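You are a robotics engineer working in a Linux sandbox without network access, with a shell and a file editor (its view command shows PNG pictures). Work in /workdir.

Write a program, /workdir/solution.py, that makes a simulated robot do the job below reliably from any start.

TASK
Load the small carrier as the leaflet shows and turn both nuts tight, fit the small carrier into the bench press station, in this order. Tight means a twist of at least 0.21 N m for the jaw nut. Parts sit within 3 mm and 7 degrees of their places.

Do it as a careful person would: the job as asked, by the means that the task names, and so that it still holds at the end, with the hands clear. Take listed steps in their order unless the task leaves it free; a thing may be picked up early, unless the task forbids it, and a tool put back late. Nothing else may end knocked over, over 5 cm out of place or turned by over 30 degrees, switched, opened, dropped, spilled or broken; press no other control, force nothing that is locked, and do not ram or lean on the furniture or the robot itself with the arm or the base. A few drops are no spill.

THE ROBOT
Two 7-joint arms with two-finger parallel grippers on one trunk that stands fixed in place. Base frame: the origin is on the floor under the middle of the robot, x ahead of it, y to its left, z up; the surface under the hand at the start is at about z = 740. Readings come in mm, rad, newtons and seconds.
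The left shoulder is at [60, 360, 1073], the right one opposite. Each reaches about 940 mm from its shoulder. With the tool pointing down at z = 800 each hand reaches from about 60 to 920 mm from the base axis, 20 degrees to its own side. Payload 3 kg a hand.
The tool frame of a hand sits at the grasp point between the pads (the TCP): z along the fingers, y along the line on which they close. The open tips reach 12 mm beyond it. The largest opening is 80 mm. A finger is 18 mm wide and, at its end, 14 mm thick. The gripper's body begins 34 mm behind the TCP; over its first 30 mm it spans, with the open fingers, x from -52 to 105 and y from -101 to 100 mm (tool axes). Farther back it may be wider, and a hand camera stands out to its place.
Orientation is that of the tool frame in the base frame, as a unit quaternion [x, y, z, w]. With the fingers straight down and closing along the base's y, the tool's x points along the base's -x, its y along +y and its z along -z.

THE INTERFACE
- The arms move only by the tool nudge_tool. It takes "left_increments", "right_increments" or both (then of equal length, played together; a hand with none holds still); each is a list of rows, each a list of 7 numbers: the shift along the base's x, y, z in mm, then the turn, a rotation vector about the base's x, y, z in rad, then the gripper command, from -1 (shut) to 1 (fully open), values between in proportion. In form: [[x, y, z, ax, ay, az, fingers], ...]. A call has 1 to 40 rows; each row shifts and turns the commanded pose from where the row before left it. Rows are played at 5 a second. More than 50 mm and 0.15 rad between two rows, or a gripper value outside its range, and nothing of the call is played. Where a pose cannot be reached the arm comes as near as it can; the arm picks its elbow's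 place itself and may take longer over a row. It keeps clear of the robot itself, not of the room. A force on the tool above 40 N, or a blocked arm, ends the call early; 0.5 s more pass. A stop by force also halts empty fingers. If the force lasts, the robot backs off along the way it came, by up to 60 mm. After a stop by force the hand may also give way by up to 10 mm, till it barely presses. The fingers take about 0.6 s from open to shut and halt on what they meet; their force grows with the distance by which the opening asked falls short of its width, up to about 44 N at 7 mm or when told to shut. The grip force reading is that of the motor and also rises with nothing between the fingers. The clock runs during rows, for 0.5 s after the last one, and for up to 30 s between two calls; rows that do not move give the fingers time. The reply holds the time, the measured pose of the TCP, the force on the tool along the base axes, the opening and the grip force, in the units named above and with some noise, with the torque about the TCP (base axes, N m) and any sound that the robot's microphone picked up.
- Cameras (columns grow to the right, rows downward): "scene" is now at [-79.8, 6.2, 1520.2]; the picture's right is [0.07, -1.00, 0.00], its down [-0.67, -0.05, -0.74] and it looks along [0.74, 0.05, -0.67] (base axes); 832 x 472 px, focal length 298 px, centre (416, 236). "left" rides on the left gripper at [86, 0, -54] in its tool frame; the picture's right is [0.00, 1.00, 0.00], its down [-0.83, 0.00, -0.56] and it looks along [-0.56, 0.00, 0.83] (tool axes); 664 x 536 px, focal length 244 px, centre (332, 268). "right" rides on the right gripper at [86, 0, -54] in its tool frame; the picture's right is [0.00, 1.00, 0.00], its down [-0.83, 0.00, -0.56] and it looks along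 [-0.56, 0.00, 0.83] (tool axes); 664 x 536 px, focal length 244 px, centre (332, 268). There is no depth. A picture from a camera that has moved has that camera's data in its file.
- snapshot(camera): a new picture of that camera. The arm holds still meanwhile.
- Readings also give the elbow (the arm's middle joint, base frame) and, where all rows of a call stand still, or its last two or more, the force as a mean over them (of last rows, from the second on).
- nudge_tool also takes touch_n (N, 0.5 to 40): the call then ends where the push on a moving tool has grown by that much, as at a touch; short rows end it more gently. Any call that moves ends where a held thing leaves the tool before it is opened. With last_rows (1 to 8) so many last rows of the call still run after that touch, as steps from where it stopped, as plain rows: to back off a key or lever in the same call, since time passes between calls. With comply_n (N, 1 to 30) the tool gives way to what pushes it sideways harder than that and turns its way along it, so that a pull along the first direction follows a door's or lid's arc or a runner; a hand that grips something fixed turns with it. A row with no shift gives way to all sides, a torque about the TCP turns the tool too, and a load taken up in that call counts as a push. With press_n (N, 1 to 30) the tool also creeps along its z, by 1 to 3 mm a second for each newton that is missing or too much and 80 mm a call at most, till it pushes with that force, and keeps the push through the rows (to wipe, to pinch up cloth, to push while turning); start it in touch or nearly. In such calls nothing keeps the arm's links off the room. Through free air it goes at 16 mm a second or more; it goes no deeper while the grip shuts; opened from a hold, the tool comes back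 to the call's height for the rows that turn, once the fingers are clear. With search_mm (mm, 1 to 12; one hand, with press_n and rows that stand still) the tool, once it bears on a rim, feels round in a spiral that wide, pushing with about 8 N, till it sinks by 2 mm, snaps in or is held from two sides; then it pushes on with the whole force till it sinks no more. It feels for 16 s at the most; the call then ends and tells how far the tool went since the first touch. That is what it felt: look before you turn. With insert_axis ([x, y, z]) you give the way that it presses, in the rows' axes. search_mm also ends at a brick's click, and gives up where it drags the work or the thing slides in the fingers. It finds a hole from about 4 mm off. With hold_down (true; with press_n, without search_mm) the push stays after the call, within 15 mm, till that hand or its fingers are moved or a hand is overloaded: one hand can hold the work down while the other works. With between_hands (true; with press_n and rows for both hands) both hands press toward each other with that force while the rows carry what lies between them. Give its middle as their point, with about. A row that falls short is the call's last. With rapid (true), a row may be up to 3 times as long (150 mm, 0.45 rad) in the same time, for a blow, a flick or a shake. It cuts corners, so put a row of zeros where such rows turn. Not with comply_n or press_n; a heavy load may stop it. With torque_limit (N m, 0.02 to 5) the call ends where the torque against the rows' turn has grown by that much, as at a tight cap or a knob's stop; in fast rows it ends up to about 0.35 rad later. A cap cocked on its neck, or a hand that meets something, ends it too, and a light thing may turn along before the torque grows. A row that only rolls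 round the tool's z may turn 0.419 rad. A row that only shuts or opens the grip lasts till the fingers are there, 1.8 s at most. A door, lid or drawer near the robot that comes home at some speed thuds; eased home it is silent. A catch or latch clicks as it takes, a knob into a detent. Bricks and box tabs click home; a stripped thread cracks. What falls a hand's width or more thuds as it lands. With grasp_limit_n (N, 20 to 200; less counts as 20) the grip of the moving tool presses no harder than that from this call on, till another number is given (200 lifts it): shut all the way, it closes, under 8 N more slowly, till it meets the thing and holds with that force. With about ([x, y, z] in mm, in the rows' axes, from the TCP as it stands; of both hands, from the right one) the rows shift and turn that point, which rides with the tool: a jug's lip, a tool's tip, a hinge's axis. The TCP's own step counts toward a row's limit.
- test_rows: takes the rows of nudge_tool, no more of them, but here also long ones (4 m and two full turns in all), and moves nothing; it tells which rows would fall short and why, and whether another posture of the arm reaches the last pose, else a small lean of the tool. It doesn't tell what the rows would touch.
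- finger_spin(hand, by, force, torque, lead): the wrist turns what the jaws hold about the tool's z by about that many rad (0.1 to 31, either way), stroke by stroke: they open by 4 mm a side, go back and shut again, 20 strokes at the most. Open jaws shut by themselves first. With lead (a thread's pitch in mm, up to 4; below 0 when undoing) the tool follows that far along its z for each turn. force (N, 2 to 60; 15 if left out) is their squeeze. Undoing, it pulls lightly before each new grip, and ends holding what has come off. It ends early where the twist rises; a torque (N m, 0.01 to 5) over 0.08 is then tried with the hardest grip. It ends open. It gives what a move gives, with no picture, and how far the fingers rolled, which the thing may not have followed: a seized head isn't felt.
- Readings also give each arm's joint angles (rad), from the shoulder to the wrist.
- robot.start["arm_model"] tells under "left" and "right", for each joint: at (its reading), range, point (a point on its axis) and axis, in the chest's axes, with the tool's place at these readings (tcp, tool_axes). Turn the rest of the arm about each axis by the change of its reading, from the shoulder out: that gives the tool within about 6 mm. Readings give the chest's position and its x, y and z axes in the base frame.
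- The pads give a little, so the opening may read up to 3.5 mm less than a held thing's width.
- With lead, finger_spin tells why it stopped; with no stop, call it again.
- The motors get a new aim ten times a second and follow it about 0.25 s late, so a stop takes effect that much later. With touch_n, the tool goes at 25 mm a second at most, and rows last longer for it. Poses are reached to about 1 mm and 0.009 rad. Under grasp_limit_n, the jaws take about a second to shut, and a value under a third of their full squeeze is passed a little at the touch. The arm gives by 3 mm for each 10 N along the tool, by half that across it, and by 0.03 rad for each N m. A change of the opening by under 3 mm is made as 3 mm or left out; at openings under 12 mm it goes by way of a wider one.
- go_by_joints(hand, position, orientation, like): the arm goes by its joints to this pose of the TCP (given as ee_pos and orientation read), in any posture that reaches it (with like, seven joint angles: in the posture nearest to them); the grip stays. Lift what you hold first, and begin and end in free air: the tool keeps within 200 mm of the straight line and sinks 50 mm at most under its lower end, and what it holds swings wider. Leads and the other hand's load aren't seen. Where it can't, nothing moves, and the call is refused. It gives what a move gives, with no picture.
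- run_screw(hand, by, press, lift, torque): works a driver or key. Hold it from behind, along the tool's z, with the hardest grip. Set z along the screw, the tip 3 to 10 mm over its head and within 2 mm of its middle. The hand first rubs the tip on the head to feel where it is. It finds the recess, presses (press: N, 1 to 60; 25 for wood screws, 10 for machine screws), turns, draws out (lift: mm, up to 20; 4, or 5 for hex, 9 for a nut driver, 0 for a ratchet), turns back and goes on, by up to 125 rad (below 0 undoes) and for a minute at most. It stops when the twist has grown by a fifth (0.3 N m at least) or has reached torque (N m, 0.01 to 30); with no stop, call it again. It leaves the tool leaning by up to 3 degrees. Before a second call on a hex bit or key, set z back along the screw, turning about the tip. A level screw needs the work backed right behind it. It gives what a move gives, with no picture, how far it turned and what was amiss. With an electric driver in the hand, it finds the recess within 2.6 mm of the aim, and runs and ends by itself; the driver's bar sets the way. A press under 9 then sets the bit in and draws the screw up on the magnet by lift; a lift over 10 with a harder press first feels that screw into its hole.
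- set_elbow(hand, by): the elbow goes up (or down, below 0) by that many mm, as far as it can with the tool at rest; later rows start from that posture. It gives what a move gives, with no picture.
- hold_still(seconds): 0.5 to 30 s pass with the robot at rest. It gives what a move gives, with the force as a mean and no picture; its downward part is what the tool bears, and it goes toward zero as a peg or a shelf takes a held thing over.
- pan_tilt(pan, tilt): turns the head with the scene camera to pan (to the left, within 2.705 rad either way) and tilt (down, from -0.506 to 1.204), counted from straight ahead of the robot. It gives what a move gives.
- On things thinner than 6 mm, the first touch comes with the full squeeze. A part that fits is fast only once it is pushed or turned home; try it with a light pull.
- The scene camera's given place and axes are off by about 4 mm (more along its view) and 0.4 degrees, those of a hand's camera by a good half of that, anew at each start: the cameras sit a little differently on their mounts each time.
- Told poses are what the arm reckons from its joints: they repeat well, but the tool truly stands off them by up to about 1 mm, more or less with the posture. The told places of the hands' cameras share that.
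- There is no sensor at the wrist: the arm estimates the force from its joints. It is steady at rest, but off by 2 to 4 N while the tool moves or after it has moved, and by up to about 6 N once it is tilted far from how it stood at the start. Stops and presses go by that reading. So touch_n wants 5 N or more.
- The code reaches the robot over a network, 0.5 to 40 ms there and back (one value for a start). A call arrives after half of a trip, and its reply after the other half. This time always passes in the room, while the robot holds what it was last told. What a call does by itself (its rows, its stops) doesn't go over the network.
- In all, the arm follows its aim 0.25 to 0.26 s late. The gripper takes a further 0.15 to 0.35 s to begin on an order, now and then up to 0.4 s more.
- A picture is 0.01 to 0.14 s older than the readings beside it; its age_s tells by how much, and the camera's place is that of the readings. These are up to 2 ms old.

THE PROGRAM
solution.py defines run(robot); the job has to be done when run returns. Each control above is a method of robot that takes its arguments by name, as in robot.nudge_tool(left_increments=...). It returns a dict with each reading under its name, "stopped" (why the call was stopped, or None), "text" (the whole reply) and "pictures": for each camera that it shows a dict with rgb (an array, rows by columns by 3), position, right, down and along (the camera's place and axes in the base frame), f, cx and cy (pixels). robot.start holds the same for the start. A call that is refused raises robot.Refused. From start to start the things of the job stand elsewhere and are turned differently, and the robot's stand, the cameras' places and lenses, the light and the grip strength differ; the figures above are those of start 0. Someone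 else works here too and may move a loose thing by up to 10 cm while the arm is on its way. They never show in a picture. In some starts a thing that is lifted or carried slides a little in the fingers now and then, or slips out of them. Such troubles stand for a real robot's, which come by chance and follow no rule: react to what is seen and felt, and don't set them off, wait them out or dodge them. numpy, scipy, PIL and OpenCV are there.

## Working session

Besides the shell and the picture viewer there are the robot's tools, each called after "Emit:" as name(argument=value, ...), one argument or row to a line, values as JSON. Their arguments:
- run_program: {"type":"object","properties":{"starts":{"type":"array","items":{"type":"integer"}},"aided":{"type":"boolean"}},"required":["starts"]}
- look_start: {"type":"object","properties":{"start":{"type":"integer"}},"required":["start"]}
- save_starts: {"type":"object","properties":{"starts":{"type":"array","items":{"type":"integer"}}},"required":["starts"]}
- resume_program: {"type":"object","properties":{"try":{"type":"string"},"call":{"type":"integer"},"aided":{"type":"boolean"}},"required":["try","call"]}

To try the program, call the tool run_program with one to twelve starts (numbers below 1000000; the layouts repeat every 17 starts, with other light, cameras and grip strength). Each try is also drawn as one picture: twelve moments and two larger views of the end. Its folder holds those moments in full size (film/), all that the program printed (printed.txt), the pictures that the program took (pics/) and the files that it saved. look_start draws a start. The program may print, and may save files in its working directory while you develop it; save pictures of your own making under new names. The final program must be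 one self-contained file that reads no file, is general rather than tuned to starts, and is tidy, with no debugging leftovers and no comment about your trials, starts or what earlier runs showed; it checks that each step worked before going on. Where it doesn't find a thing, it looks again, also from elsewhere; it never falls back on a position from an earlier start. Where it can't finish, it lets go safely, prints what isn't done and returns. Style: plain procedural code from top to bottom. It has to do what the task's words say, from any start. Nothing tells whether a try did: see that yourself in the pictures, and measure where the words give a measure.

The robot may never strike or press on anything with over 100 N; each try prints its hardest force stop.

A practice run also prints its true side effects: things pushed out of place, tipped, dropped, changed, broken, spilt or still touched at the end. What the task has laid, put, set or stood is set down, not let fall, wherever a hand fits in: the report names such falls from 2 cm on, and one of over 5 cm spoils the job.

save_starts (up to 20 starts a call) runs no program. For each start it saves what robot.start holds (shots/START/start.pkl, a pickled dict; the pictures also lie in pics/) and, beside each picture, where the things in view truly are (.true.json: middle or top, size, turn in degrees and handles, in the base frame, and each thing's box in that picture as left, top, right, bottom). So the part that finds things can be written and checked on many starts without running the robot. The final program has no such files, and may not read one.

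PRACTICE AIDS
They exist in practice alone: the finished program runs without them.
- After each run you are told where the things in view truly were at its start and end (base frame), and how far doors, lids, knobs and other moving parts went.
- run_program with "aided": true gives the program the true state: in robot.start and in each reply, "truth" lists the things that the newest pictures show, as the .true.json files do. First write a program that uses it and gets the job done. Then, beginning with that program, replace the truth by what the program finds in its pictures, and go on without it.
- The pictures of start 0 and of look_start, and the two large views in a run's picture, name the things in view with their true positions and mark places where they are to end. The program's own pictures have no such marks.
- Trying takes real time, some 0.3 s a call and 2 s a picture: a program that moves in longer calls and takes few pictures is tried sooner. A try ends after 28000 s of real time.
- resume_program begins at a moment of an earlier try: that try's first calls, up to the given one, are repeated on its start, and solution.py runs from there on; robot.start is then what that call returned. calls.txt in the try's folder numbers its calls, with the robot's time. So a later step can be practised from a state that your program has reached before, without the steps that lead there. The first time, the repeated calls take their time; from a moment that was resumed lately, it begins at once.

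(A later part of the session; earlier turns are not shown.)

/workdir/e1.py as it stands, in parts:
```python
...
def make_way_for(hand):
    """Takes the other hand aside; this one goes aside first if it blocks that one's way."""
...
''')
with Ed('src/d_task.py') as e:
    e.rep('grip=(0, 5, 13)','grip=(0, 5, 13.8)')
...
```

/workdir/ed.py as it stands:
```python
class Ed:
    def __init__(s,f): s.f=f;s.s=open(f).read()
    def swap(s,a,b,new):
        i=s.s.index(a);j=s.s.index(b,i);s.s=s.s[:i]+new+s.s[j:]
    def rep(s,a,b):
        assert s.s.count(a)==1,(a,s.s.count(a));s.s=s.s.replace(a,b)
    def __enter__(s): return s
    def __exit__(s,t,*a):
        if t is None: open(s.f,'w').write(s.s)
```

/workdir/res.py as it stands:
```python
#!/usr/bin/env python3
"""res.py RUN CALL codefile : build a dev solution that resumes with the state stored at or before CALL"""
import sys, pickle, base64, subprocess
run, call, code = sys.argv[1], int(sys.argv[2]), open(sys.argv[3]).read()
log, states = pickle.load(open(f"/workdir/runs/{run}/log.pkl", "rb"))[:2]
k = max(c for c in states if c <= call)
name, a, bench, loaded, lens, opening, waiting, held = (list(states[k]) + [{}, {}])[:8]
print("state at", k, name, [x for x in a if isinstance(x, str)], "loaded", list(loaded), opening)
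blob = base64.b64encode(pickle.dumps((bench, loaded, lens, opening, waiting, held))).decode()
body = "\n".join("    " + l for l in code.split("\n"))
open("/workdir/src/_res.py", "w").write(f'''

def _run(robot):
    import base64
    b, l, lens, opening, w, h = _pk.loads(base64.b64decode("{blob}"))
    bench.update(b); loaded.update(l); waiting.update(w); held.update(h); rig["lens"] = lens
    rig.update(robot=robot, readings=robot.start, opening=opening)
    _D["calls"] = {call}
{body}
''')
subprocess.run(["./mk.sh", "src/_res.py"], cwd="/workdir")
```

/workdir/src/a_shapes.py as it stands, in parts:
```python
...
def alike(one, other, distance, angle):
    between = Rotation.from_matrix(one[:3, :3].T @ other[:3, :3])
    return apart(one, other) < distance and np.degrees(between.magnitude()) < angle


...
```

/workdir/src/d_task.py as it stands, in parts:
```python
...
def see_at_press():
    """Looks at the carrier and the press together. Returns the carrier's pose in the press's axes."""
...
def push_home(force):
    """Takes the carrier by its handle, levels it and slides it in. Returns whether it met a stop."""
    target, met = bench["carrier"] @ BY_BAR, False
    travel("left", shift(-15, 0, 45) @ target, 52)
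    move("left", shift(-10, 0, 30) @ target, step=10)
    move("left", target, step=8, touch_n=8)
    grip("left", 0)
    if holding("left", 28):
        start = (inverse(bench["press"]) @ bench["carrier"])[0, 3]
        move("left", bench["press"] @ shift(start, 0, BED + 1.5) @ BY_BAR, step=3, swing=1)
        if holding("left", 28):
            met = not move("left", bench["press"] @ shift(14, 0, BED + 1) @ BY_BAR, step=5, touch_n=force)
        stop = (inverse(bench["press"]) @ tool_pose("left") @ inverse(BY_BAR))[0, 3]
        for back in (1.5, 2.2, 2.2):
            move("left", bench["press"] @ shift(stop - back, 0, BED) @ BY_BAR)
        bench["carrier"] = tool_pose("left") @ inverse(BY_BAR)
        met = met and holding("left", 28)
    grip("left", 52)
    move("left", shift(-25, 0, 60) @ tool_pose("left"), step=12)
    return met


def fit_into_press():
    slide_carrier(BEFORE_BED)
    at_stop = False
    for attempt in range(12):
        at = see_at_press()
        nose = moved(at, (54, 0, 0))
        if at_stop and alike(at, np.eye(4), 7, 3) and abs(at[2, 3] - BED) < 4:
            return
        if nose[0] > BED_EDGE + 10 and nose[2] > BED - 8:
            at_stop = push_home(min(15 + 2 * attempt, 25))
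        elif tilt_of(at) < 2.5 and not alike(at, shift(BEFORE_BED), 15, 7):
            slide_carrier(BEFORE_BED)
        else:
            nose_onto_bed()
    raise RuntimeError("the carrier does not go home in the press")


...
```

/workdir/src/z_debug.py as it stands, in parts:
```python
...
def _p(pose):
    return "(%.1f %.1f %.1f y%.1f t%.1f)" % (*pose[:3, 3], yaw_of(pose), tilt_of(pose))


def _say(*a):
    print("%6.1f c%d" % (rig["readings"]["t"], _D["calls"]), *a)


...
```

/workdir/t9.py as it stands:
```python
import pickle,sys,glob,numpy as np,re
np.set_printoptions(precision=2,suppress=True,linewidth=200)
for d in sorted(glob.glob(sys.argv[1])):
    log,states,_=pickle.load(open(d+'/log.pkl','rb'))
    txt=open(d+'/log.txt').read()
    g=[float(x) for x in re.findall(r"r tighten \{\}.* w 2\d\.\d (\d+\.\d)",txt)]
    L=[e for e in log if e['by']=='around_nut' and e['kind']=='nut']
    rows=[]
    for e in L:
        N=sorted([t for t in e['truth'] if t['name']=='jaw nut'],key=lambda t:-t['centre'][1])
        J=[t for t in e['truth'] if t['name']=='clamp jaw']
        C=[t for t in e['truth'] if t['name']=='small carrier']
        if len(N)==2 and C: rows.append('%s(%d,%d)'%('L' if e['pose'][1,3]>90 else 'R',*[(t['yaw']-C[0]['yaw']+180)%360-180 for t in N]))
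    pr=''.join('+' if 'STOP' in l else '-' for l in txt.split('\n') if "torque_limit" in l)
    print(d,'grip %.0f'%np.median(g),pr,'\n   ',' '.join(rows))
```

Emit:
run_program(
  starts=[74,67,75,81,82,83,84,85,86,87,88,89],
  aided=true,
)

```text
start 74: the program ran to its end; ended at 935 s after 581 calls; force stops 0; side effects: none; picture: runs/054_start74/film.png
truly, at the start (base frame, mm): small carrier middle [711.0, 85.0, 789.0], turned -107.0 degrees; carrier dowel middle [668.0, 512.0, 757.0], turned -107.0 degrees; side plate middle [718.0, 471.0, 767.0], turned -107.0 degrees; carrier dowel middle [655.0, 469.0, 757.0], turned -107.0 degrees; side plate middle [689.0, 375.0, 767.0], turned -107.0 degrees; nylon pad middle [786.0, 333.0, 758.0], turned -107.0 degrees; finned head middle [822.0, 451.0, 781.0], turned -107.0 degrees; clamp jaw middle [775.0, -143.0, 763.0], turned -58.0 degrees; short guide middle [632.0, -153.0, 764.0], turned -58.0 degrees; guide drift middle [678.0, -228.0, 761.0], turned -58.0 degrees; short guide middle [655.0, -191.0, 764.0], turned -58.0 degrees; guide drift middle [702.0, -266.0, 761.0], turned -58.0 degrees; jaw nut middle [697.0, -144.0, 765.0], turned -58.0 degrees; jaw nut middle [739.0, -212.0, 765.0], turned -58.0 degrees; bench press station top [910.0, 90.0, 770.0], turned -90.0 degrees; jaw board middle [722.0, -175.0, 752.0], turned -58.0 degrees
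truly, at the end (base frame, mm): small carrier middle [909.0, 91.0, 819.0], turned -90.0 degrees; side plate middle [915.0, 91.0, 796.0], turned -90.0 degrees; finned head middle [959.0, 91.0, 817.0], turned -90.0 degrees; clamp jaw middle [959.0, 92.0, 849.0], turned -90.0 degrees; short guide middle [959.0, 109.0, 850.0], turned -90.0 degrees; guide drift middle [958.0, 109.0, 873.0], turned -90.0 degrees; short guide middle [959.0, 73.0, 850.0], turned -89.0 degrees; guide drift middle [959.0, 73.0, 873.0], turned -90.0 degrees; jaw nut middle [959.0, 25.0, 861.0], turned -166.0 degrees; jaw nut middle [958.0, 157.0, 861.0], turned -160.0 degrees; bench press station top [910.0, 90.0, 770.0], turned -90.0 degrees; head board middle [747.0, 410.0, 747.0], turned -107.0 degrees; jaw board middle [722.0, -175.0, 752.0], turned -58.0 degrees
Done: the carrier is loaded, its nuts are tight and it stands in the press.

start 67: the program ran to its end; ended at 970 s after 603 calls; force stops 0; side effects: none; picture: runs/054_start67/film.png
truly, at the start (base frame, mm): small carrier middle [724.0, 79.0, 789.0], turned -106.0 degrees; carrier dowel middle [668.0, 429.0, 757.0], turned -87.0 degrees; side plate middle [729.0, 407.0, 767.0], turned -87.0 degrees; carrier dowel middle [670.0, 384.0, 757.0], turned -87.0 degrees; side plate middle [733.0, 307.0, 767.0], turned -87.0 degrees; nylon pad middle [839.0, 300.0, 758.0], turned -87.0 degrees; finned head middle [833.0, 424.0, 781.0], turned -87.0 degrees; clamp jaw middle [851.0, -208.0, 763.0], turned -92.0 degrees; short guide middle [727.0, -136.0, 764.0], turned -92.0 degrees; guide drift middle [723.0, -224.0, 761.0], turned -92.0 degrees; short guide middle [725.0, -180.0, 764.0], turned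 -92.0 degrees; guide drift middle [721.0, -268.0, 761.0], turned -92.0 degrees; jaw nut middle [786.0, -165.0, 765.0], turned -92.0 degrees; jaw nut middle [782.0, -245.0, 765.0], turned -92.0 degrees; bench press station top [910.0, 90.0, 770.0], turned -90.0 degrees; jaw board middle [789.0, -205.0, 752.0], turned -92.0 degrees
truly, at the end (base frame, mm): small carrier middle [909.0, 91.0, 819.0], turned -90.0 degrees; side plate middle [914.0, 91.0, 796.0], turned -90.0 degrees; finned head middle [959.0, 91.0, 817.0], turned -90.0 degrees; clamp jaw middle [958.0, 91.0, 849.0], turned -90.0 degrees; short guide middle [958.0, 108.0, 850.0], turned -90.0 degrees; guide drift middle [958.0, 108.0, 873.0], turned -90.0 degrees; short guide middle [958.0, 73.0, 850.0], turned -90.0 degrees; guide drift middle [958.0, 73.0, 873.0], turned -91.0 degrees; jaw nut middle [959.0, 25.0, 861.0], turned -141.0 degrees; jaw nut middle [958.0, 157.0, 861.0], turned -138.0 degrees; bench press station top [910.0, 90.0, 770.0], turned -90.0 degrees; head board middle [776.0, 359.0, 747.0], turned -87.0 degrees; jaw board middle [789.0, -205.0, 752.0], turned -92.0 degrees
Done: the carrier is loaded, its nuts are tight and it stands in the press.

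start 75: the program ran to its end; ended at 903 s after 576 calls; force stops 0; side effects: none; picture: runs/054_start75/film.png
truly, at the start (base frame, mm): small carrier middle [720.0, 102.0, 789.0], turned -118.0 degrees; carrier dowel middle [597.0, 465.0, 757.0], turned -95.0 degrees; side plate middle [654.0, 435.0, 767.0], turned -95.0 degrees; carrier dowel middle [593.0, 420.0, 757.0], turned -95.0 degrees; side plate middle [646.0, 335.0, 767.0], turned -95.0 degrees; nylon pad middle [750.0, 314.0, 758.0], turned -95.0 degrees; finned head middle [760.0, 438.0, 781.0], turned -95.0 degrees; clamp jaw middle [797.0, -176.0, 763.0], turned -102.0 degrees; short guide middle [687.0, -84.0, 764.0], turned -102.0 degrees; guide drift middle [668.0, -170.0, 761.0], turned -102.0 degrees; short guide middle [678.0, -127.0, 764.0], turned -102.0 degrees; guide drift middle [659.0, -213.0, 761.0], turned -102.0 degrees; jaw nut middle [740.0, -122.0, 765.0], turned -102.0 degrees; jaw nut middle [723.0, -200.0, 765.0], turned -102.0 degrees; bench press station top [910.0, 90.0, 770.0], turned -90.0 degrees; jaw board middle [736.0, -162.0, 752.0], turned -102.0 degrees
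truly, at the end (base frame, mm): small carrier middle [908.0, 91.0, 819.0], turned -90.0 degrees; side plate middle [914.0, 90.0, 796.0], turned -90.0 degrees; finned head middle [957.0, 91.0, 817.0], turned -90.0 degrees; clamp jaw middle [958.0, 91.0, 849.0], turned -90.0 degrees; short guide middle [957.0, 109.0, 850.0], turned -89.0 degrees; guide drift middle [957.0, 108.0, 873.0], turned -89.0 degrees; short guide middle [957.0, 73.0, 850.0], turned -89.0 degrees; guide drift middle [957.0, 73.0, 873.0], turned -89.0 degrees; jaw nut middle [958.0, 25.0, 861.0], turned -164.0 degrees; jaw nut middle [957.0, 157.0, 861.0], turned -157.0 degrees; bench press station top [910.0, 90.0, 770.0], turned -90.0 degrees; head board middle [695.0, 381.0, 747.0], turned -95.0 degrees; jaw board middle [736.0, -162.0, 752.0], turned -102.0 degrees
Done: the carrier is loaded, its nuts are tight and it stands in the press.

start 81: the program ran to its end; ended at 993 s after 620 calls; force stops 0; side effects: none; picture: runs/054_start81/film.png
truly, at the start (base frame, mm): small carrier middle [652.0, 48.0, 789.0], turned -86.0 degrees; carrier dowel middle [588.0, 388.0, 757.0], turned -60.0 degrees; side plate middle [653.0, 396.0, 767.0], turned -60.0 degrees; carrier dowel middle [611.0, 349.0, 757.0], turned -60.0 degrees; side plate middle [703.0, 309.0, 767.0], turned -60.0 degrees; nylon pad middle [800.0, 351.0, 758.0], turned -60.0 degrees; finned head middle [738.0, 459.0, 781.0], turned -60.0 degrees; clamp jaw middle [853.0, -176.0, 763.0], turned -87.0 degrees; short guide middle [723.0, -116.0, 764.0], turned -87.0 degrees; guide drift middle [727.0, -204.0, 761.0], turned -87.0 degrees; short guide middle [725.0, -160.0, 764.0], turned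 -87.0 degrees; guide drift middle [729.0, -247.0, 761.0], turned -87.0 degrees; jaw nut middle [784.0, -139.0, 765.0], turned -87.0 degrees; jaw nut middle [787.0, -219.0, 765.0], turned -87.0 degrees; bench press station top [910.0, 90.0, 770.0], turned -90.0 degrees; head board middle [717.0, 375.0, 747.0], turned -60.0 degrees
truly, at the end (base frame, mm): small carrier middle [910.0, 90.0, 819.0], turned -90.0 degrees; side plate middle [916.0, 90.0, 796.0], turned -90.0 degrees; finned head middle [961.0, 90.0, 817.0], turned -90.0 degrees; clamp jaw middle [960.0, 90.0, 849.0], turned -90.0 degrees; short guide middle [961.0, 108.0, 850.0], turned -90.0 degrees; guide drift middle [960.0, 108.0, 873.0], turned -91.0 degrees; short guide middle [961.0, 72.0, 850.0], turned -90.0 degrees; guide drift middle [960.0, 72.0, 873.0], turned -91.0 degrees; jaw nut middle [960.0, 24.0, 861.0], turned -162.0 degrees; jaw nut middle [960.0, 156.0, 861.0], turned -156.0 degrees; bench press station top [910.0, 90.0, 770.0], turned -90.0 degrees; head board middle [717.0, 375.0, 747.0], turned -60.0 degrees; jaw board middle [790.0, -179.0, 752.0], turned -87.0 degrees
Done: the carrier is loaded, its nuts are tight and it stands in the press.

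start 82: the program ran to its end; ended at 951 s after 592 calls; force stops 0; side effects: none; picture: runs/054_start82/film.png
truly, at the start (base frame, mm): small carrier middle [665.0, 57.0, 789.0], turned -98.0 degrees; carrier dowel middle [612.0, 431.0, 757.0], turned -83.0 degrees; side plate middle [674.0, 413.0, 767.0], turned -83.0 degrees; carrier dowel middle [617.0, 386.0, 757.0], turned -83.0 degrees; side plate middle [686.0, 314.0, 767.0], turned -83.0 degrees; nylon pad middle [791.0, 314.0, 758.0], turned -83.0 degrees; finned head middle [777.0, 437.0, 781.0], turned -83.0 degrees; clamp jaw middle [856.0, -164.0, 763.0], turned -75.0 degrees; short guide middle [716.0, -134.0, 764.0], turned -75.0 degrees; guide drift middle [739.0, -218.0, 761.0], turned -75.0 degrees; short guide middle [728.0, -176.0, 764.0], turned -75.0 degrees; guide drift middle [751.0, -261.0, 761.0], turned -75.0 degrees; jaw nut middle [781.0, -143.0, 765.0], turned -75.0 degrees; jaw nut middle [802.0, -220.0, 765.0], turned -75.0 degrees; bench press station top [910.0, 90.0, 770.0], turned -90.0 degrees; head board middle [725.0, 368.0, 747.0], turned -83.0 degrees
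truly, at the end (base frame, mm): small carrier middle [910.0, 90.0, 819.0], turned -90.0 degrees; side plate middle [915.0, 91.0, 796.0], turned -90.0 degrees; finned head middle [959.0, 91.0, 817.0], turned -90.0 degrees; clamp jaw middle [959.0, 90.0, 849.0], turned -90.0 degrees; short guide middle [959.0, 109.0, 850.0], turned -90.0 degrees; guide drift middle [959.0, 108.0, 873.0], turned -90.0 degrees; short guide middle [959.0, 73.0, 850.0], turned -89.0 degrees; guide drift middle [959.0, 73.0, 873.0], turned -90.0 degrees; jaw nut middle [959.0, 25.0, 861.0], turned -165.0 degrees; jaw nut middle [959.0, 157.0, 861.0], turned -158.0 degrees; bench press station top [910.0, 90.0, 770.0], turned -90.0 degrees; head board middle [725.0, 368.0, 747.0], turned -83.0 degrees; jaw board middle [796.0, -180.0, 752.0], turned -75.0 degrees
Done: the carrier is loaded, its nuts are tight and it stands in the press.

start 83: the program ran to its end; ended at 955 s after 598 calls; force stops 0; side effects: none; picture: runs/054_start83/film.png
truly, at the start (base frame, mm): small carrier middle [707.0, 98.0, 789.0], turned -102.0 degrees; carrier dowel middle [664.0, 511.0, 757.0], turned -115.0 degrees; side plate middle [707.0, 463.0, 767.0], turned -115.0 degrees; carrier dowel middle [645.0, 470.0, 757.0], turned -115.0 degrees; side plate middle [665.0, 372.0, 767.0], turned -115.0 degrees; nylon pad middle [755.0, 317.0, 758.0], turned -115.0 degrees; finned head middle [807.0, 429.0, 781.0], turned -115.0 degrees; clamp jaw middle [868.0, -174.0, 763.0], turned -99.0 degrees; short guide middle [752.0, -90.0, 764.0], turned -99.0 degrees; guide drift middle [739.0, -177.0, 761.0], turned -99.0 degrees; short guide middle [746.0, -133.0, 764.0],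 turned -99.0 degrees; guide drift middle [733.0, -220.0, 761.0], turned -99.0 degrees; jaw nut middle [808.0, -124.0, 765.0], turned -99.0 degrees; jaw nut middle [796.0, -204.0, 765.0], turned -99.0 degrees; bench press station top [910.0, 90.0, 770.0], turned -90.0 degrees; jaw board middle [807.0, -165.0, 752.0], turned -99.0 degrees
truly, at the end (base frame, mm): small carrier middle [910.0, 90.0, 819.0], turned -90.0 degrees; side plate middle [916.0, 90.0, 796.0], turned -90.0 degrees; finned head middle [959.0, 90.0, 817.0], turned -90.0 degrees; clamp jaw middle [960.0, 91.0, 849.0], turned -90.0 degrees; short guide middle [959.0, 108.0, 850.0], turned -90.0 degrees; guide drift middle [959.0, 109.0, 873.0], turned -90.0 degrees; short guide middle [960.0, 72.0, 850.0], turned -90.0 degrees; guide drift middle [960.0, 73.0, 873.0], turned -90.0 degrees; jaw nut middle [960.0, 24.0, 861.0], turned -149.0 degrees; jaw nut middle [959.0, 156.0, 861.0], turned -144.0 degrees; bench press station top [910.0, 90.0, 770.0], turned -90.0 degrees; head board middle [727.0, 398.0, 747.0], turned -115.0 degrees
Done: the carrier is loaded, its nuts are tight and it stands in the press.

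start 84: the program ran to its end; ended at 973 s after 602 calls; force stops 0; side effects: none; picture: runs/054_start84/film.png
truly, at the start (base frame, mm): small carrier middle [724.0, 79.0, 789.0], turned -106.0 degrees; carrier dowel middle [668.0, 429.0, 757.0], turned -87.0 degrees; side plate middle [729.0, 407.0, 767.0], turned -87.0 degrees; carrier dowel middle [670.0, 384.0, 757.0], turned -87.0 degrees; side plate middle [733.0, 307.0, 767.0], turned -87.0 degrees; nylon pad middle [839.0, 300.0, 758.0], turned -87.0 degrees; finned head middle [833.0, 424.0, 781.0], turned -87.0 degrees; clamp jaw middle [851.0, -208.0, 763.0], turned -92.0 degrees; short guide middle [727.0, -136.0, 764.0], turned -92.0 degrees; guide drift middle [723.0, -224.0, 761.0], turned -92.0 degrees; short guide middle [725.0, -180.0, 764.0], turned -92.0 degrees; guide drift middle [721.0, -268.0, 761.0], turned -92.0 degrees; jaw nut middle [786.0, -165.0, 765.0], turned -92.0 degrees; jaw nut middle [782.0, -245.0, 765.0], turned -92.0 degrees; bench press station top [910.0, 90.0, 770.0], turned -90.0 degrees; jaw board middle [789.0, -205.0, 752.0], turned -92.0 degrees
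truly, at the end (base frame, mm): small carrier middle [909.0, 91.0, 819.0], turned -90.0 degrees; side plate middle [915.0, 90.0, 796.0], turned -90.0 degrees; finned head middle [959.0, 90.0, 817.0], turned -90.0 degrees; clamp jaw middle [959.0, 90.0, 849.0], turned -90.0 degrees; short guide middle [959.0, 108.0, 850.0], turned -91.0 degrees; guide drift middle [959.0, 108.0, 873.0], turned -90.0 degrees; short guide middle [959.0, 72.0, 850.0], turned -90.0 degrees; guide drift middle [959.0, 72.0, 873.0], turned -90.0 degrees; jaw nut middle [959.0, 24.0, 861.0], turned -164.0 degrees; jaw nut middle [959.0, 156.0, 861.0], turned -151.0 degrees; bench press station top [910.0, 90.0, 770.0], turned -90.0 degrees; head board middle [776.0, 359.0, 747.0], turned -87.0 degrees; jaw board middle [789.0, -205.0, 752.0], turned -92.0 degrees
Done: the carrier is loaded, its nuts are tight and it stands in the press.

start 85: the program ran to its end; ended at 931 s after 589 calls; force stops 0; side effects: none; picture: runs/054_start85/film.png
truly, at the start (base frame, mm): small carrier middle [701.0, 57.0, 789.0], turned -58.0 degrees; carrier dowel middle [657.0, 482.0, 757.0], turned -95.0 degrees; side plate middle [715.0, 452.0, 767.0], turned -95.0 degrees; carrier dowel middle [654.0, 437.0, 757.0], turned -95.0 degrees; side plate middle [707.0, 352.0, 767.0], turned -95.0 degrees; nylon pad middle [811.0, 332.0, 758.0], turned -95.0 degrees; finned head middle [821.0, 456.0, 781.0], turned -95.0 degrees; clamp jaw middle [803.0, -202.0, 763.0], turned -89.0 degrees; short guide middle [675.0, -137.0, 764.0], turned -89.0 degrees; guide drift middle [676.0, -225.0, 761.0], turned -89.0 degrees; short guide middle [675.0, -181.0, 764.0], turned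 -89.0 degrees; guide drift middle [676.0, -269.0, 761.0], turned -89.0 degrees; jaw nut middle [735.0, -162.0, 765.0], turned -89.0 degrees; jaw nut middle [736.0, -242.0, 765.0], turned -89.0 degrees; bench press station top [910.0, 90.0, 770.0], turned -90.0 degrees; jaw board middle [741.0, -202.0, 752.0], turned -89.0 degrees
truly, at the end (base frame, mm): small carrier middle [910.0, 90.0, 819.0], turned -90.0 degrees; side plate middle [916.0, 90.0, 796.0], turned -90.0 degrees; finned head middle [960.0, 90.0, 817.0], turned -90.0 degrees; clamp jaw middle [960.0, 90.0, 849.0], turned -90.0 degrees; short guide middle [960.0, 108.0, 850.0], turned -91.0 degrees; guide drift middle [960.0, 107.0, 873.0], turned -90.0 degrees; short guide middle [960.0, 72.0, 850.0], turned -90.0 degrees; guide drift middle [960.0, 72.0, 873.0], turned -91.0 degrees; jaw nut middle [960.0, 24.0, 861.0], turned -143.0 degrees; jaw nut middle [960.0, 156.0, 861.0], turned -135.0 degrees; bench press station top [910.0, 90.0, 770.0], turned -90.0 degrees; head board middle [756.0, 399.0, 747.0], turned -95.0 degrees; jaw board middle [741.0, -202.0, 752.0], turned -89.0 degrees
Done: the carrier is loaded, its nuts are tight and it stands in the press.

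start 86: the program ran to its end; ended at 901 s after 578 calls; force stops 0; side effects: none; picture: runs/054_start86/film.png
truly, at the start (base frame, mm): small carrier middle [653.0, 122.0, 789.0], turned -89.0 degrees; carrier dowel middle [652.0, 483.0, 757.0], turned -105.0 degrees; side plate middle [703.0, 444.0, 767.0], turned -105.0 degrees; carrier dowel middle [640.0, 440.0, 757.0], turned -105.0 degrees; side plate middle [678.0, 347.0, 767.0], turned -105.0 degrees; nylon pad middle [777.0, 309.0, 758.0], turned -105.0 degrees; finned head middle [808.0, 429.0, 781.0], turned -105.0 degrees; clamp jaw middle [769.0, -145.0, 763.0], turned -107.0 degrees; short guide middle [667.0, -44.0, 764.0], turned -107.0 degrees; guide drift middle [641.0, -128.0, 761.0], turned -107.0 degrees; short guide middle [654.0, -86.0, 764.0], turned -107.0 degrees; guide drift middle [628.0, -170.0, 761.0], turned -107.0 degrees; jaw nut middle [717.0, -87.0, 765.0], turned -107.0 degrees; jaw nut middle [693.0, -163.0, 765.0], turned -107.0 degrees; bench press station top [910.0, 90.0, 770.0], turned -90.0 degrees; jaw board middle [710.0, -127.0, 752.0], turned -107.0 degrees
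truly, at the end (base frame, mm): small carrier middle [910.0, 90.0, 819.0], turned -90.0 degrees; side plate middle [915.0, 90.0, 796.0], turned -90.0 degrees; finned head middle [960.0, 90.0, 817.0], turned -90.0 degrees; clamp jaw middle [960.0, 90.0, 849.0], turned -90.0 degrees; short guide middle [960.0, 108.0, 850.0], turned -90.0 degrees; guide drift middle [960.0, 109.0, 873.0], turned -91.0 degrees; short guide middle [960.0, 72.0, 850.0], turned -90.0 degrees; guide drift middle [959.0, 72.0, 873.0], turned -91.0 degrees; jaw nut middle [959.0, 24.0, 861.0], turned -162.0 degrees; jaw nut middle [959.0, 156.0, 861.0], turned -156.0 degrees; bench press station top [910.0, 90.0, 770.0], turned -90.0 degrees; head board middle [734.0, 384.0, 747.0], turned -105.0 degrees; jaw board middle [710.0, -127.0, 752.0], turned -107.0 degrees
Done: the carrier is loaded, its nuts are tight and it stands in the press.

start 87: the program ran to its end; ended at 1119 s after 671 calls; force stops 0; side effects: none; picture: runs/054_start87/film.png
truly, at the start (base frame, mm): small carrier middle [682.0, 93.0, 789.0], turned -90.0 degrees; carrier dowel middle [610.0, 397.0, 757.0], turned -85.0 degrees; side plate middle [672.0, 377.0, 767.0], turned -85.0 degrees; carrier dowel middle [614.0, 352.0, 757.0], turned -85.0 degrees; side plate middle [680.0, 277.0, 767.0], turned -85.0 degrees; nylon pad middle [786.0, 274.0, 758.0], turned -85.0 degrees; finned head middle [775.0, 397.0, 781.0], turned -85.0 degrees; clamp jaw middle [708.0, -105.0, 763.0], turned -88.0 degrees; short guide middle [579.0, -43.0, 764.0], turned -88.0 degrees; guide drift middle [582.0, -131.0, 761.0], turned -88.0 degrees; short guide middle [581.0, -87.0, 764.0], turned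 -88.0 degrees; guide drift middle [584.0, -175.0, 761.0], turned -88.0 degrees; jaw nut middle [640.0, -67.0, 765.0], turned -88.0 degrees; jaw nut middle [643.0, -147.0, 765.0], turned -88.0 degrees; bench press station top [910.0, 90.0, 770.0], turned -90.0 degrees; head board middle [721.0, 330.0, 747.0], turned -85.0 degrees
truly, at the end (base frame, mm): small carrier middle [910.0, 90.0, 819.0], turned -90.0 degrees; side plate middle [916.0, 91.0, 796.0], turned -90.0 degrees; finned head middle [960.0, 90.0, 817.0], turned -90.0 degrees; clamp jaw middle [960.0, 91.0, 849.0], turned -90.0 degrees; short guide middle [960.0, 108.0, 850.0], turned -91.0 degrees; guide drift middle [960.0, 109.0, 873.0], turned -90.0 degrees; short guide middle [960.0, 72.0, 850.0], turned -91.0 degrees; guide drift middle [960.0, 72.0, 873.0], turned -90.0 degrees; jaw nut middle [959.0, 24.0, 861.0], turned -168.0 degrees; jaw nut middle [960.0, 156.0, 861.0], turned -161.0 degrees; bench press station top [910.0, 90.0, 770.0], turned -90.0 degrees; head board middle [721.0, 330.0, 747.0], turned -85.0 degrees; jaw board middle [646.0, -107.0, 752.0], turned -88.0 degrees
Done: the carrier is loaded, its nuts are tight and it stands in the press.

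start 88: the program ran to its end; ended at 927 s after 583 calls; force stops 0; side effects: none; picture: runs/054_start88/film.png
truly, at the start (base frame, mm): small carrier middle [668.0, 92.0, 789.0], turned -86.0 degrees; carrier dowel middle [648.0, 437.0, 757.0], turned -98.0 degrees; side plate middle [705.0, 405.0, 767.0], turned -98.0 degrees; carrier dowel middle [642.0, 393.0, 757.0], turned -98.0 degrees; side plate middle [691.0, 305.0, 767.0], turned -98.0 degrees; nylon pad middle [794.0, 280.0, 758.0], turned -98.0 degrees; finned head middle [810.0, 402.0, 781.0], turned -98.0 degrees; clamp jaw middle [743.0, -135.0, 763.0], turned -98.0 degrees; short guide middle [626.0, -52.0, 764.0], turned -98.0 degrees; guide drift middle [614.0, -139.0, 761.0], turned -98.0 degrees; short guide middle [620.0, -95.0, 764.0], turned -98.0 degrees; guide drift middle [608.0, -182.0, 761.0], turned -98.0 degrees; jaw nut middle [682.0, -86.0, 765.0], turned -98.0 degrees; jaw nut middle [671.0, -165.0, 765.0], turned -98.0 degrees; bench press station top [910.0, 90.0, 770.0], turned -90.0 degrees; jaw board middle [681.0, -126.0, 752.0], turned -98.0 degrees
truly, at the end (base frame, mm): small carrier middle [910.0, 90.0, 819.0], turned -90.0 degrees; side plate middle [916.0, 90.0, 796.0], turned -90.0 degrees; finned head middle [959.0, 90.0, 817.0], turned -90.0 degrees; clamp jaw middle [960.0, 90.0, 849.0], turned -90.0 degrees; short guide middle [960.0, 108.0, 850.0], turned -89.0 degrees; guide drift middle [959.0, 108.0, 873.0], turned -89.0 degrees; short guide middle [959.0, 72.0, 850.0], turned -90.0 degrees; guide drift middle [959.0, 72.0, 873.0], turned -90.0 degrees; jaw nut middle [960.0, 24.0, 861.0], turned -150.0 degrees; jaw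 nut middle [960.0, 156.0, 861.0], turned -145.0 degrees; bench press station top [910.0, 90.0, 770.0], turned -90.0 degrees; head board middle [743.0, 349.0, 747.0], turned -98.0 degrees; jaw board middle [681.0, -126.0, 752.0], turned -98.0 degrees
Done: the carrier is loaded, its nuts are tight and it stands in the press.

start 89: the program ran to its end; ended at 924 s after 589 calls; force stops 0; side effects: none; picture: runs/054_start89/film.png
truly, at the start (base frame, mm): small carrier middle [673.0, 50.0, 789.0], turned -93.0 degrees; carrier dowel middle [595.0, 427.0, 757.0], turned -99.0 degrees; side plate middle [650.0, 393.0, 767.0], turned -99.0 degrees; carrier dowel middle [588.0, 383.0, 757.0], turned -99.0 degrees; side plate middle [635.0, 294.0, 767.0], turned -99.0 degrees; nylon pad middle [736.0, 266.0, 758.0], turned -99.0 degrees; finned head middle [756.0, 388.0, 781.0], turned -99.0 degrees; clamp jaw middle [736.0, -150.0, 763.0], turned -92.0 degrees; short guide middle [611.0, -80.0, 764.0], turned -92.0 degrees; guide drift middle [608.0, -168.0, 761.0], turned -92.0 degrees; short guide middle [610.0, -124.0, 764.0], turned -92.0 degrees; guide drift middle [607.0, -212.0, 761.0], turned -92.0 degrees; jaw nut middle [670.0, -108.0, 765.0], turned -92.0 degrees; jaw nut middle [667.0, -188.0, 765.0], turned -92.0 degrees; bench press station top [910.0, 90.0, 770.0], turned -90.0 degrees; jaw board middle [674.0, -148.0, 752.0], turned -92.0 degrees
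truly, at the end (base frame, mm): small carrier middle [908.0, 91.0, 819.0], turned -90.0 degrees; side plate middle [914.0, 90.0, 796.0], turned -90.0 degrees; finned head middle [958.0, 91.0, 817.0], turned -90.0 degrees; clamp jaw middle [958.0, 90.0, 849.0], turned -90.0 degrees; short guide middle [958.0, 109.0, 850.0], turned -90.0 degrees; guide drift middle [957.0, 109.0, 873.0], turned -89.0 degrees; short guide middle [958.0, 73.0, 850.0], turned -89.0 degrees; guide drift middle [957.0, 73.0, 873.0], turned -89.0 degrees; jaw nut middle [958.0, 25.0, 861.0], turned -142.0 degrees; jaw nut middle [958.0, 157.0, 861.0], turned -135.0 degrees; bench press station top [910.0, 90.0, 770.0], turned -90.0 degrees; head board middle [687.0, 336.0, 747.0], turned -99.0 degrees; jaw board middle [674.0, -148.0, 752.0], turned -92.0 degrees
Done: the carrier is loaded, its nuts are tight and it stands in the press.
```

```bash
cd /workdir; python3 t9.py 'runs/054_*' | sed 's/L(.*R(-\?[0-9]*,\(5[0-9]\|6[0-9]\)) R/.. R/'
```

```text
runs/054_start67 grip 20 ++++-++ 
    .. R(12,4) R(12,4) L(12,-15) R(-8,-15) L(-8,-16) R(-15,-16) L(-15,-45) R(-42,-45) L(-42,-48) R(-46,-48) L(-46,-49) R(-49,-49)
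runs/054_start74 grip 40 ++++++ 
    .. R(1,4) R(1,4) L(1,-16) R(-19,-16) L(-19,-36) R(-36,-36) L(-36,-74) R(-68,-74) L(-68,-75) R(-69,-75) L(-69,-76)
runs/054_start75 grip 44 ++++++ 
    .. R(0,3) R(0,3) L(0,-17) R(-15,-17) L(-15,-36) R(-35,-36) L(-35,-73) R(-66,-73) L(-66,-74) R(-67,-74) L(-67,-75)
runs/054_start81 grip 25 ++++++ 
    .. R(1,3) R(1,3) L(1,-17) R(-9,-17) L(-9,-34) R(-27,-34) L(-27,-67) R(-59,-67) L(-59,-69) R(-62,-68) L(-62,-72)
runs/054_start82 grip 43 ++++++ 
    .. R(0,4) R(0,4) L(0,-16) R(-15,-16) L(-15,-36) R(-35,-36) L(-35,-73) R(-67,-74) L(-66,-74) R(-67,-74) L(-67,-75)
runs/054_start83 grip 27 ++++++ 
    .. R(2,3) R(2,3) L(2,-17) R(-8,-17) L(-8,-30) R(-24,-30) L(-25,-56) R(-49,-56) L(-49,-59) R(-51,-59) L(-50,-59)
runs/054_start84 grip 34 ++++++ 
    .. R(0,3) R(0,3) L(0,-17) R(-19,-16) L(-19,-35) R(-37,-35) L(-37,-72) R(-60,-73) L(-60,-73) R(-61,-73) L(-61,-74)
runs/054_start85 grip 22 ++++-++ 
    .. R(12,5) R(12,5) L(12,-15) R(-8,-15) L(-8,-15) R(-13,-15) L(-13,-47) R(-40,-46) L(-40,-48) R(-44,-48) L(-44,-50) R(-45,-50)
runs/054_start86 grip 37 ++++++ 
    .. R(1,5) R(1,5) L(1,-16) R(-19,-16) L(-19,-35) R(-37,-36) L(-36,-70) R(-64,-70) L(-64,-71) R(-65,-71) L(-65,-72)
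runs/054_start87 grip 42 ++++++ 
    .. R(-1,3) R(-1,3) L(-1,-17) R(-20,-17) L(-20,-37) R(-37,-36) L(-37,-76) R(-69,-76) L(-69,-77) R(-70,-77) L(-70,-78)
runs/054_start88 grip 35 ++++++ 
    .. R(2,2) R(2,2) L(2,-17) R(-9,-17) L(-9,-36) R(-27,-36) L(-27,-60) R(-54,-60) L(-54,-60) R(-55,-60) L(-54,-60)
runs/054_start89 grip 21 ++-++++ 
    .. R(11,4) R(11,4) L(11,-16) R(-9,-16) L(-9,-17) R(-11,-17) L(-11,-48) R(-39,-48) L(-38,-51) R(-42,-51) L(-42,-52) R(-45,-52)
```

```bash
cd /workdir && for s in 75 89 86 67 87; do echo == $s; grep -A12 "== push_home" runs/054_start$s/log.txt | cut -c1-200 | grep -v "^Done\|RETURNED"; done; for d in runs/054_*; do echo $d; ./pl.sh $(basename $d) -s | grep -v "Done\|push_home\|nose_onto\|draw_closer" | cut -c1-150; done
```

```text
== 75
 865.5 c561 == push_home
 876.5 c564    l push_home {'touch_n': 8} [746.4  89.  770.1] F [-1.4, 0.5, 0.8] Tz -0.15 w 51.9 0.0  
 877.8 c565    l push_home {} [746.2  89.  769.7] F [-0.6, 0.1, 0.2] Tz 0.1 w 27.9 43.3  
 885.7 c567    l push_home {'touch_n': 17} [854.8  90.1 798.7] F [0.7, -0.2, -7.7] Tz -0.2 w 27.9 44.1 STOP  the force on the tool changed by as much as  
 889.9 c571    l push_home {} [850.8  89.6 795. ] F [0.1, 0.6, 0.0] Tz -0.18 w 51.9 0.1  
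 891.8 c572 == see_at_press
 894.3 c575   #575 see_at_press stack (958.0 91.4 769.3 y1.0 t0.4) share 0.87 | true-est [-0.4  0.8] z [770.0, 868.0] yaw 0.0 tilt 0
 894.3 c575   #575 see_at_press press (960.1 90.3 739.0 y-0.0 t0.0) share 0.97 
== 89
 883.9 c574 == push_home
 895.6 c577    l push_home {'touch_n': 8} [747.8  92.1 768.8] F [0.4, -1.0, 1.8] Tz 0.07 w 51.8 0.2  
 897.5 c578    l push_home {} [747.4  91.9 769.1] F [-0.1, -0.7, 0.8] Tz -0.12 w 28.1 20.8  
 905.7 c580    l push_home {'touch_n': 17} [856.4  91.3 796.9] F [2.8, -2.6, -7.9] Tz -0.21 w 28.1 20.9 STOP  the force on the tool changed by as much as  
 910.0 c584    l push_home {} [854.1  90.6 795.7] F [0.8, -0.5, 0.5] Tz -0.11 w 52.1 0.1  
 911.7 c585 == see_at_press
 914.4 c588   #588 see_at_press stack (958.9 90.7 768.8 y0.2 t0.1) share 0.85 | true-est [-1.3  0.5] z [770.0, 868.0] yaw 0.0 tilt 0
 914.4 c588   #588 see_at_press press (960.8 90.5 738.8 y-0.1 t0.0) share 0.99 
== 86
 860.9 c563 == push_home
 872.4 c566    l push_home {'touch_n': 8} [743.1  91.1 769.2] F [-3.6, -0.3, 0.5] Tz 0.41 w 51.8 0.1  
 873.8 c567    l push_home {} [742.9  90.9 769.3] F [-1.7, 0.1, -0.7] Tz 0.39 w 28.1 37.2  
 881.7 c569    l push_home {'touch_n': 17} [854.9  89.6 797.9] F [-5.0, -1.3, -7.4] Tz 0.26 w 27.8 36.7 STOP  the force on the tool changed by as much as  
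 885.5 c573    l push_home {} [852.3  90.4 794.9] F [-2.6, 0.5, 0.2] Tz 0.16 w 51.8 0.1  
 887.3 c574 == see_at_press
 889.8 c577   #577 see_at_press stack (959.5 90.4 768.9 y-0.4 t0.2) share 0.81 | true-est [-0.2 -0.8] z [770.0, 868.0] yaw 0.0 tilt 0
 889.8 c577   #577 see_at_press press (960.2 90.7 738.8 y0.0 t0.0) share 0.97 
== 67
 930.0 c588 == push_home
 941.0 c591    l push_home {'touch_n': 8} [746.7  90.  769.6] F [-1.2, -1.3, 0.2] Tz 0.27 w 51.8 0.1  
 942.9 c592    l push_home {} [746.4  89.5 769.6] F [-0.4, -0.6, -0.1] Tz 0.42 w 28.1 19.7  
 950.7 c594    l push_home {'touch_n': 17} [855.8  91.  797.1] F [-0.1, -2.1, -7.7] Tz 0.06 w 28.1 20.3 STOP  the force on the tool changed by as much as  
 955.5 c598    l push_home {} [854.   90.6 796.4] F [0.0, -1.8, 0.3] Tz 0.12 w 52.2 0.2  
 957.2 c599 == see_at_press
 960.0 c602   #602 see_at_press stack (958.7 91.6 768.7 y0.6 t0.2) share 0.76 | true-est [-0.3  0.1] z [770.0, 868.0] yaw 0.0 tilt 0
 960.0 c602   #602 see_at_press press (960.6 90.8 738.2 y0.1 t0.0) share 0.94 
== 87
1081.2 c656 == push_home
1091.9 c659    l push_home {'touch_n': 8} [745.   91.2 769.5] F [0.2, 1.6, 1.3] Tz -0.14 w 52.0 0.1  
1093.2 c660    l push_home {} [744.9  91.2 769.4] F [-0.3, 1.6, 1.2] Tz 0.14 w 28.1 42.1  
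1101.1 c662    l push_home {'touch_n': 17} [856.1  89.8 798. ] F [1.6, 0.7, -8.0] Tz -0.07 w 27.8 41.7 STOP  the force on the tool changed by as much as  
1105.3 c666    l push_home {} [853.4  90.7 795.5] F [0.7, 1.3, 0.3] Tz -0.07 w 52.0 0.0  
1107.0 c667 == see_at_press
1109.7 c670   #670 see_at_press stack (960.5 90.6 769.4 y-0.4 t0.3) share 0.81 | true-est [-1.2 -0.9] z [770.0, 868.0] yaw 0.0 tilt 0
1109.7 c670   #670 see_at_press press (960.5 90.4 739.7 y0.0 t0.0) share 0.98 
runs/054_start67
 757.8 c484 r put_on_seat {'press_n': 9, 'insert_axis': [0, 0, -1], 'search_mm': 4} [643.5 104.8 836.2] F [-0.2, -1.4, 0.3] Tz 0.21 w 11.5 19.6 STOP i
runs/054_start74
runs/054_start75
runs/054_start81
 76.2 c55 l carry {} [679.8 216.7 803.2] F [-0.8, 1.5, -0.8] Tz 0.19 w 0.0 18.9 STOP the held thing left the tool; the commanded
 76.2 c55 == put_on_bench left
 128.4 c80 refine 3 dowel (660.0 256.4 766.4 y-0.0 t0.1) share 0.78 | true-est [-0. 0.6] z [754.0, 780.0] yaw 11.0 tilt 0
runs/054_start82
runs/054_start83
runs/054_start84
 261.5 c172 refine 3 jaw (824.9 -224.5 762.7 y177.0 t0.2) share 0.98 | true-est [0.1 0.5] z [758.0, 768.0] yaw -3.0 tilt 0
 261.5 c172 grasp [ 825.2 -219.6 770.3 0. -0. 87. ] in part [-0. -5. 12.] z [ 0. 0. -1.] y [ 1. -0. 0.] w 36
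runs/054_start85
runs/054_start86
runs/054_start87
 46.9 c35 l carry {} [641.8 297.2 813.5] F [-0.5, 1.9, -0.9] Tz -0.16 w 0.0 32.2 STOP the held thing left the tool; the commanded
 46.9 c35 == put_on_bench left
 98.0 c60 refine 3 dowel (625.4 328.2 766.8 y-7.0 t0.1) share 0.78 | true-est [-0.4 -0.2] z [754.0, 780.0] yaw 10.0 tilt 0
 170.9 c106 l carry {} [770.6 199.6 779.8] F [1.3, 1.1, -0.5] Tz -0.03 w 6.9 0.1 STOP the held thing left the tool; the commanded
 170.9 c106 == put_on_bench left
 234.5 c133 refine 3 pad (777.6 234.1 757.9 y4.2 t0.2) share 0.95 | true-est [-0.6 -0.1] z [754.0, 762.0] yaw 4.0 tilt 0
 331.9 c201 l carry {} [736. 93.7 851.2] F [0.6, 0.4, 0.2] Tz 0.03 w 0.0 3.1 STOP the held thing left the tool; the commanded
 331.9 c201 == put_on_bench left
 391.4 c223 refine 3 head (749.7 109.9 766.6 y-1.3 t0.2) share 0.78 | true-est [-0.7 0.1] z [740.0, 794.0] yaw -1.0 tilt 0
runs/054_start88
runs/054_start89
```

```bash
cd /workdir && grep -n "def alike" -A6 src/a_shapes.py && grep -n "def apart" -A3 src/a_shapes.py && cat > e2.py <<'E'
from ed import Ed
with Ed('src/d_task.py') as e:
    e.rep('for back in (1.5, 2.2, 2.2):','for back in (1.2, 1.7, 1.7):')
    e.rep('alike(at, np.eye(4), 7, 3)','alike(at, np.eye(4), 1.5 + attempt / 2.5, 3)')
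E
python3 e2.py && cat > t18.py <<'E'
fit_into_press_old = fit_into_press
for k in range(3):
    at = see_at_press(); _say("!! at", _p(at))
    _say("!! met", push_home(19))
at = see_at_press(); _say("!! at", _p(at))
make_way_for("right")
E
./res.py 054_start75 572 t18.py
```

```text
59:def alike(one, other, distance, angle):
60-    between = Rotation.from_matrix(one[:3, :3].T @ other[:3, :3])
61-    return apart(one, other) < distance and np.degrees(between.magnitude()) < angle
62-
63-
64-inverse = np.linalg.inv
65-DOWN = turn(y=180)
55:def apart(one, other):
56-    return np.linalg.norm(one[:2, 3] - other[:2, 3])
57-
58-
1792 solution.py
state at 572 see_at_press [] loaded ['left dowel', 'right dowel', 'nylon pad', 'far side plate', 'near side plate', 'finned head', 'clamp jaw', 'left nut', 'right nut', 'left guide', 'right guide', 'left drift', 'right drift'] {'left': 52, 'right': 80}
```

Emit:
resume_program(
  try="054_start75",
  call=572,
  aided=true,
)

```text
start 75: the program ran to its end; ended at 968 s after 46 calls; force stops 0; side effects: none; picture: runs/055_start75/film.png
truly, at the start (base frame, mm): small carrier middle [720.0, 102.0, 789.0], turned -118.0 degrees; carrier dowel middle [597.0, 465.0, 757.0], turned -95.0 degrees; side plate middle [654.0, 435.0, 767.0], turned -95.0 degrees; carrier dowel middle [593.0, 420.0, 757.0], turned -95.0 degrees; side plate middle [646.0, 335.0, 767.0], turned -95.0 degrees; nylon pad middle [750.0, 314.0, 758.0], turned -95.0 degrees; finned head middle [760.0, 438.0, 781.0], turned -95.0 degrees; clamp jaw middle [797.0, -176.0, 763.0], turned -102.0 degrees; short guide middle [687.0, -84.0, 764.0], turned -102.0 degrees; guide drift middle [668.0, -170.0, 761.0], turned -102.0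 degrees; short guide middle [678.0, -127.0, 764.0], turned -102.0 degrees; guide drift middle [659.0, -213.0, 761.0], turned -102.0 degrees; jaw nut middle [740.0, -122.0, 765.0], turned -102.0 degrees; jaw nut middle [723.0, -200.0, 765.0], turned -102.0 degrees; bench press station top [910.0, 90.0, 770.0], turned -90.0 degrees; jaw board middle [736.0, -162.0, 752.0], turned -102.0 degrees
truly, at the end (base frame, mm): small carrier middle [910.0, 91.0, 819.0], turned -90.0 degrees; side plate middle [916.0, 91.0, 796.0], turned -90.0 degrees; finned head middle [959.0, 91.0, 817.0], turned -90.0 degrees; clamp jaw middle [959.0, 91.0, 849.0], turned -90.0 degrees; short guide middle [959.0, 109.0, 850.0], turned -90.0 degrees; guide drift middle [959.0, 109.0, 873.0], turned -89.0 degrees; short guide middle [959.0, 73.0, 850.0], turned -89.0 degrees; guide drift middle [959.0, 73.0, 873.0], turned -89.0 degrees; jaw nut middle [960.0, 25.0, 861.0], turned -164.0 degrees; jaw nut middle [959.0, 157.0, 861.0], turned -157.0 degrees; bench press station top [910.0, 90.0, 770.0], turned -90.0 degrees; head board middle [695.0, 381.0, 747.0], turned -95.0 degrees; jaw board middle [736.0, -162.0, 752.0], turned -102.0 degrees
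```

```bash
cd /workdir && cut -c1-200 runs/055_start75/log.txt
```

```text
 891.8 c572 == see_at_press
 894.3 c575   #575 see_at_press stack (957.7 91.4 769.4 y1.0 t0.4) share 0.87 | true-est [-0.1  0.7] z [770.0, 868.0] yaw 0.0 tilt 0
 894.3 c575   #575 see_at_press press (960.1 90.4 739.2 y0.1 t0.0) share 0.97 
 894.3 c575 !! at (-2.4 1.0 29.4 y0.9 t0.4)
 894.3 c575 == push_home
 904.5 c578    l push_home {'touch_n': 8} [850.8  90.2 793.3] F [0.9, -0.3, 1.1] Tz -0.13 w 51.9 0.0  
 905.8 c579    l push_home {} [850.6  89.9 793.6] F [0.7, 0.2, 1.1] Tz -0.26 w 27.9 44.3  
 907.8 c581    l push_home {'touch_n': 19} [855.   90.4 793.4] F [-1.7, 0.8, 0.8] Tz 0.09 w 27.9 44.0 STOP  the force on the tool changed by as much as  
 911.9 c585    l push_home {} [852.2  90.7 793.4] F [-0.3, 0.1, 0.2] Tz -0.1 w 51.9 0.0  
 913.6 c586 !! met True
 913.6 c586 == see_at_press
 916.3 c589   #589 see_at_press stack (959.5 91.4 769.3 y0.7 t0.4) share 0.88 | true-est [0.1 0.5] z [770.0, 868.0] yaw 0.0 tilt 0
 916.3 c589   #589 see_at_press press (960.1 90.1 739.1 y-0.0 t0.0) share 0.98 
 916.3 c589 !! at (-0.6 1.3 29.3 y0.8 t0.4)
 916.3 c589 == push_home
 926.3 c592    l push_home {'touch_n': 8} [852.   89.9 793.2] F [-1.4, 0.2, 1.6] Tz -0.1 w 51.9 0.0  
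 928.1 c593    l push_home {} [851.9  89.9 793.2] F [-2.1, 0.5, 1.5] Tz 0.03 w 27.9 44.3  
 930.0 c595    l push_home {'touch_n': 19} [854.9  90.7 793.3] F [-3.4, 0.8, 0.8] Tz -0.44 w 27.9 44.1 STOP  the force on the tool changed by as much as  
 933.9 c599    l push_home {} [852.3  90.6 793.2] F [0.0, 0.4, -0.1] Tz -0.09 w 51.9 0.1  
 935.6 c600 !! met True
 935.6 c600 == see_at_press
 938.3 c603   #603 see_at_press stack (959.8 91.8 769.2 y0.8 t0.4) share 0.87 | true-est [-0.3  0.2] z [770.0, 868.0] yaw 0.0 tilt 0
 938.3 c603   #603 see_at_press press (960.4 90.4 739.0 y0.0 t0.0) share 0.99 
 938.3 c603 !! at (-0.6 1.4 29.2 y0.8 t0.4)
 938.3 c603 == push_home
 948.1 c606    l push_home {'touch_n': 8} [852.9  91.  793.8] F [-1.0, -0.3, 0.4] Tz -0.16 w 51.9 0.0  
 949.4 c607    l push_home {} [852.7  90.4 793.9] F [-2.8, 1.7, 0.9] Tz -0.36 w 27.9 44.4  
 951.2 c609    l push_home {'touch_n': 19} [855.5  90.9 793.6] F [-8.3, 1.2, -0.9] Tz -0.11 w 27.9 44.1 STOP  the force on the tool changed by as much as  
 955.1 c613    l push_home {} [852.9  90.4 793.6] F [0.1, -0.2, -0.8] Tz 0.06 w 51.9 0.0  
 956.8 c614 !! met True
 956.8 c614 == see_at_press
 959.5 c617   #617 see_at_press stack (959.9 91.3 769.5 y0.8 t0.4) share 0.86 | true-est [-0.1  0.7] z [770.0, 868.0] yaw 0.0 tilt 0
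 959.5 c617   #617 see_at_press press (960.3 90.0 739.1 y0.0 t0.0) share 0.98 
 959.5 c617 !! at (-0.4 1.3 29.5 y0.8 t0.4)
 967.5 c618 RETURNED
```

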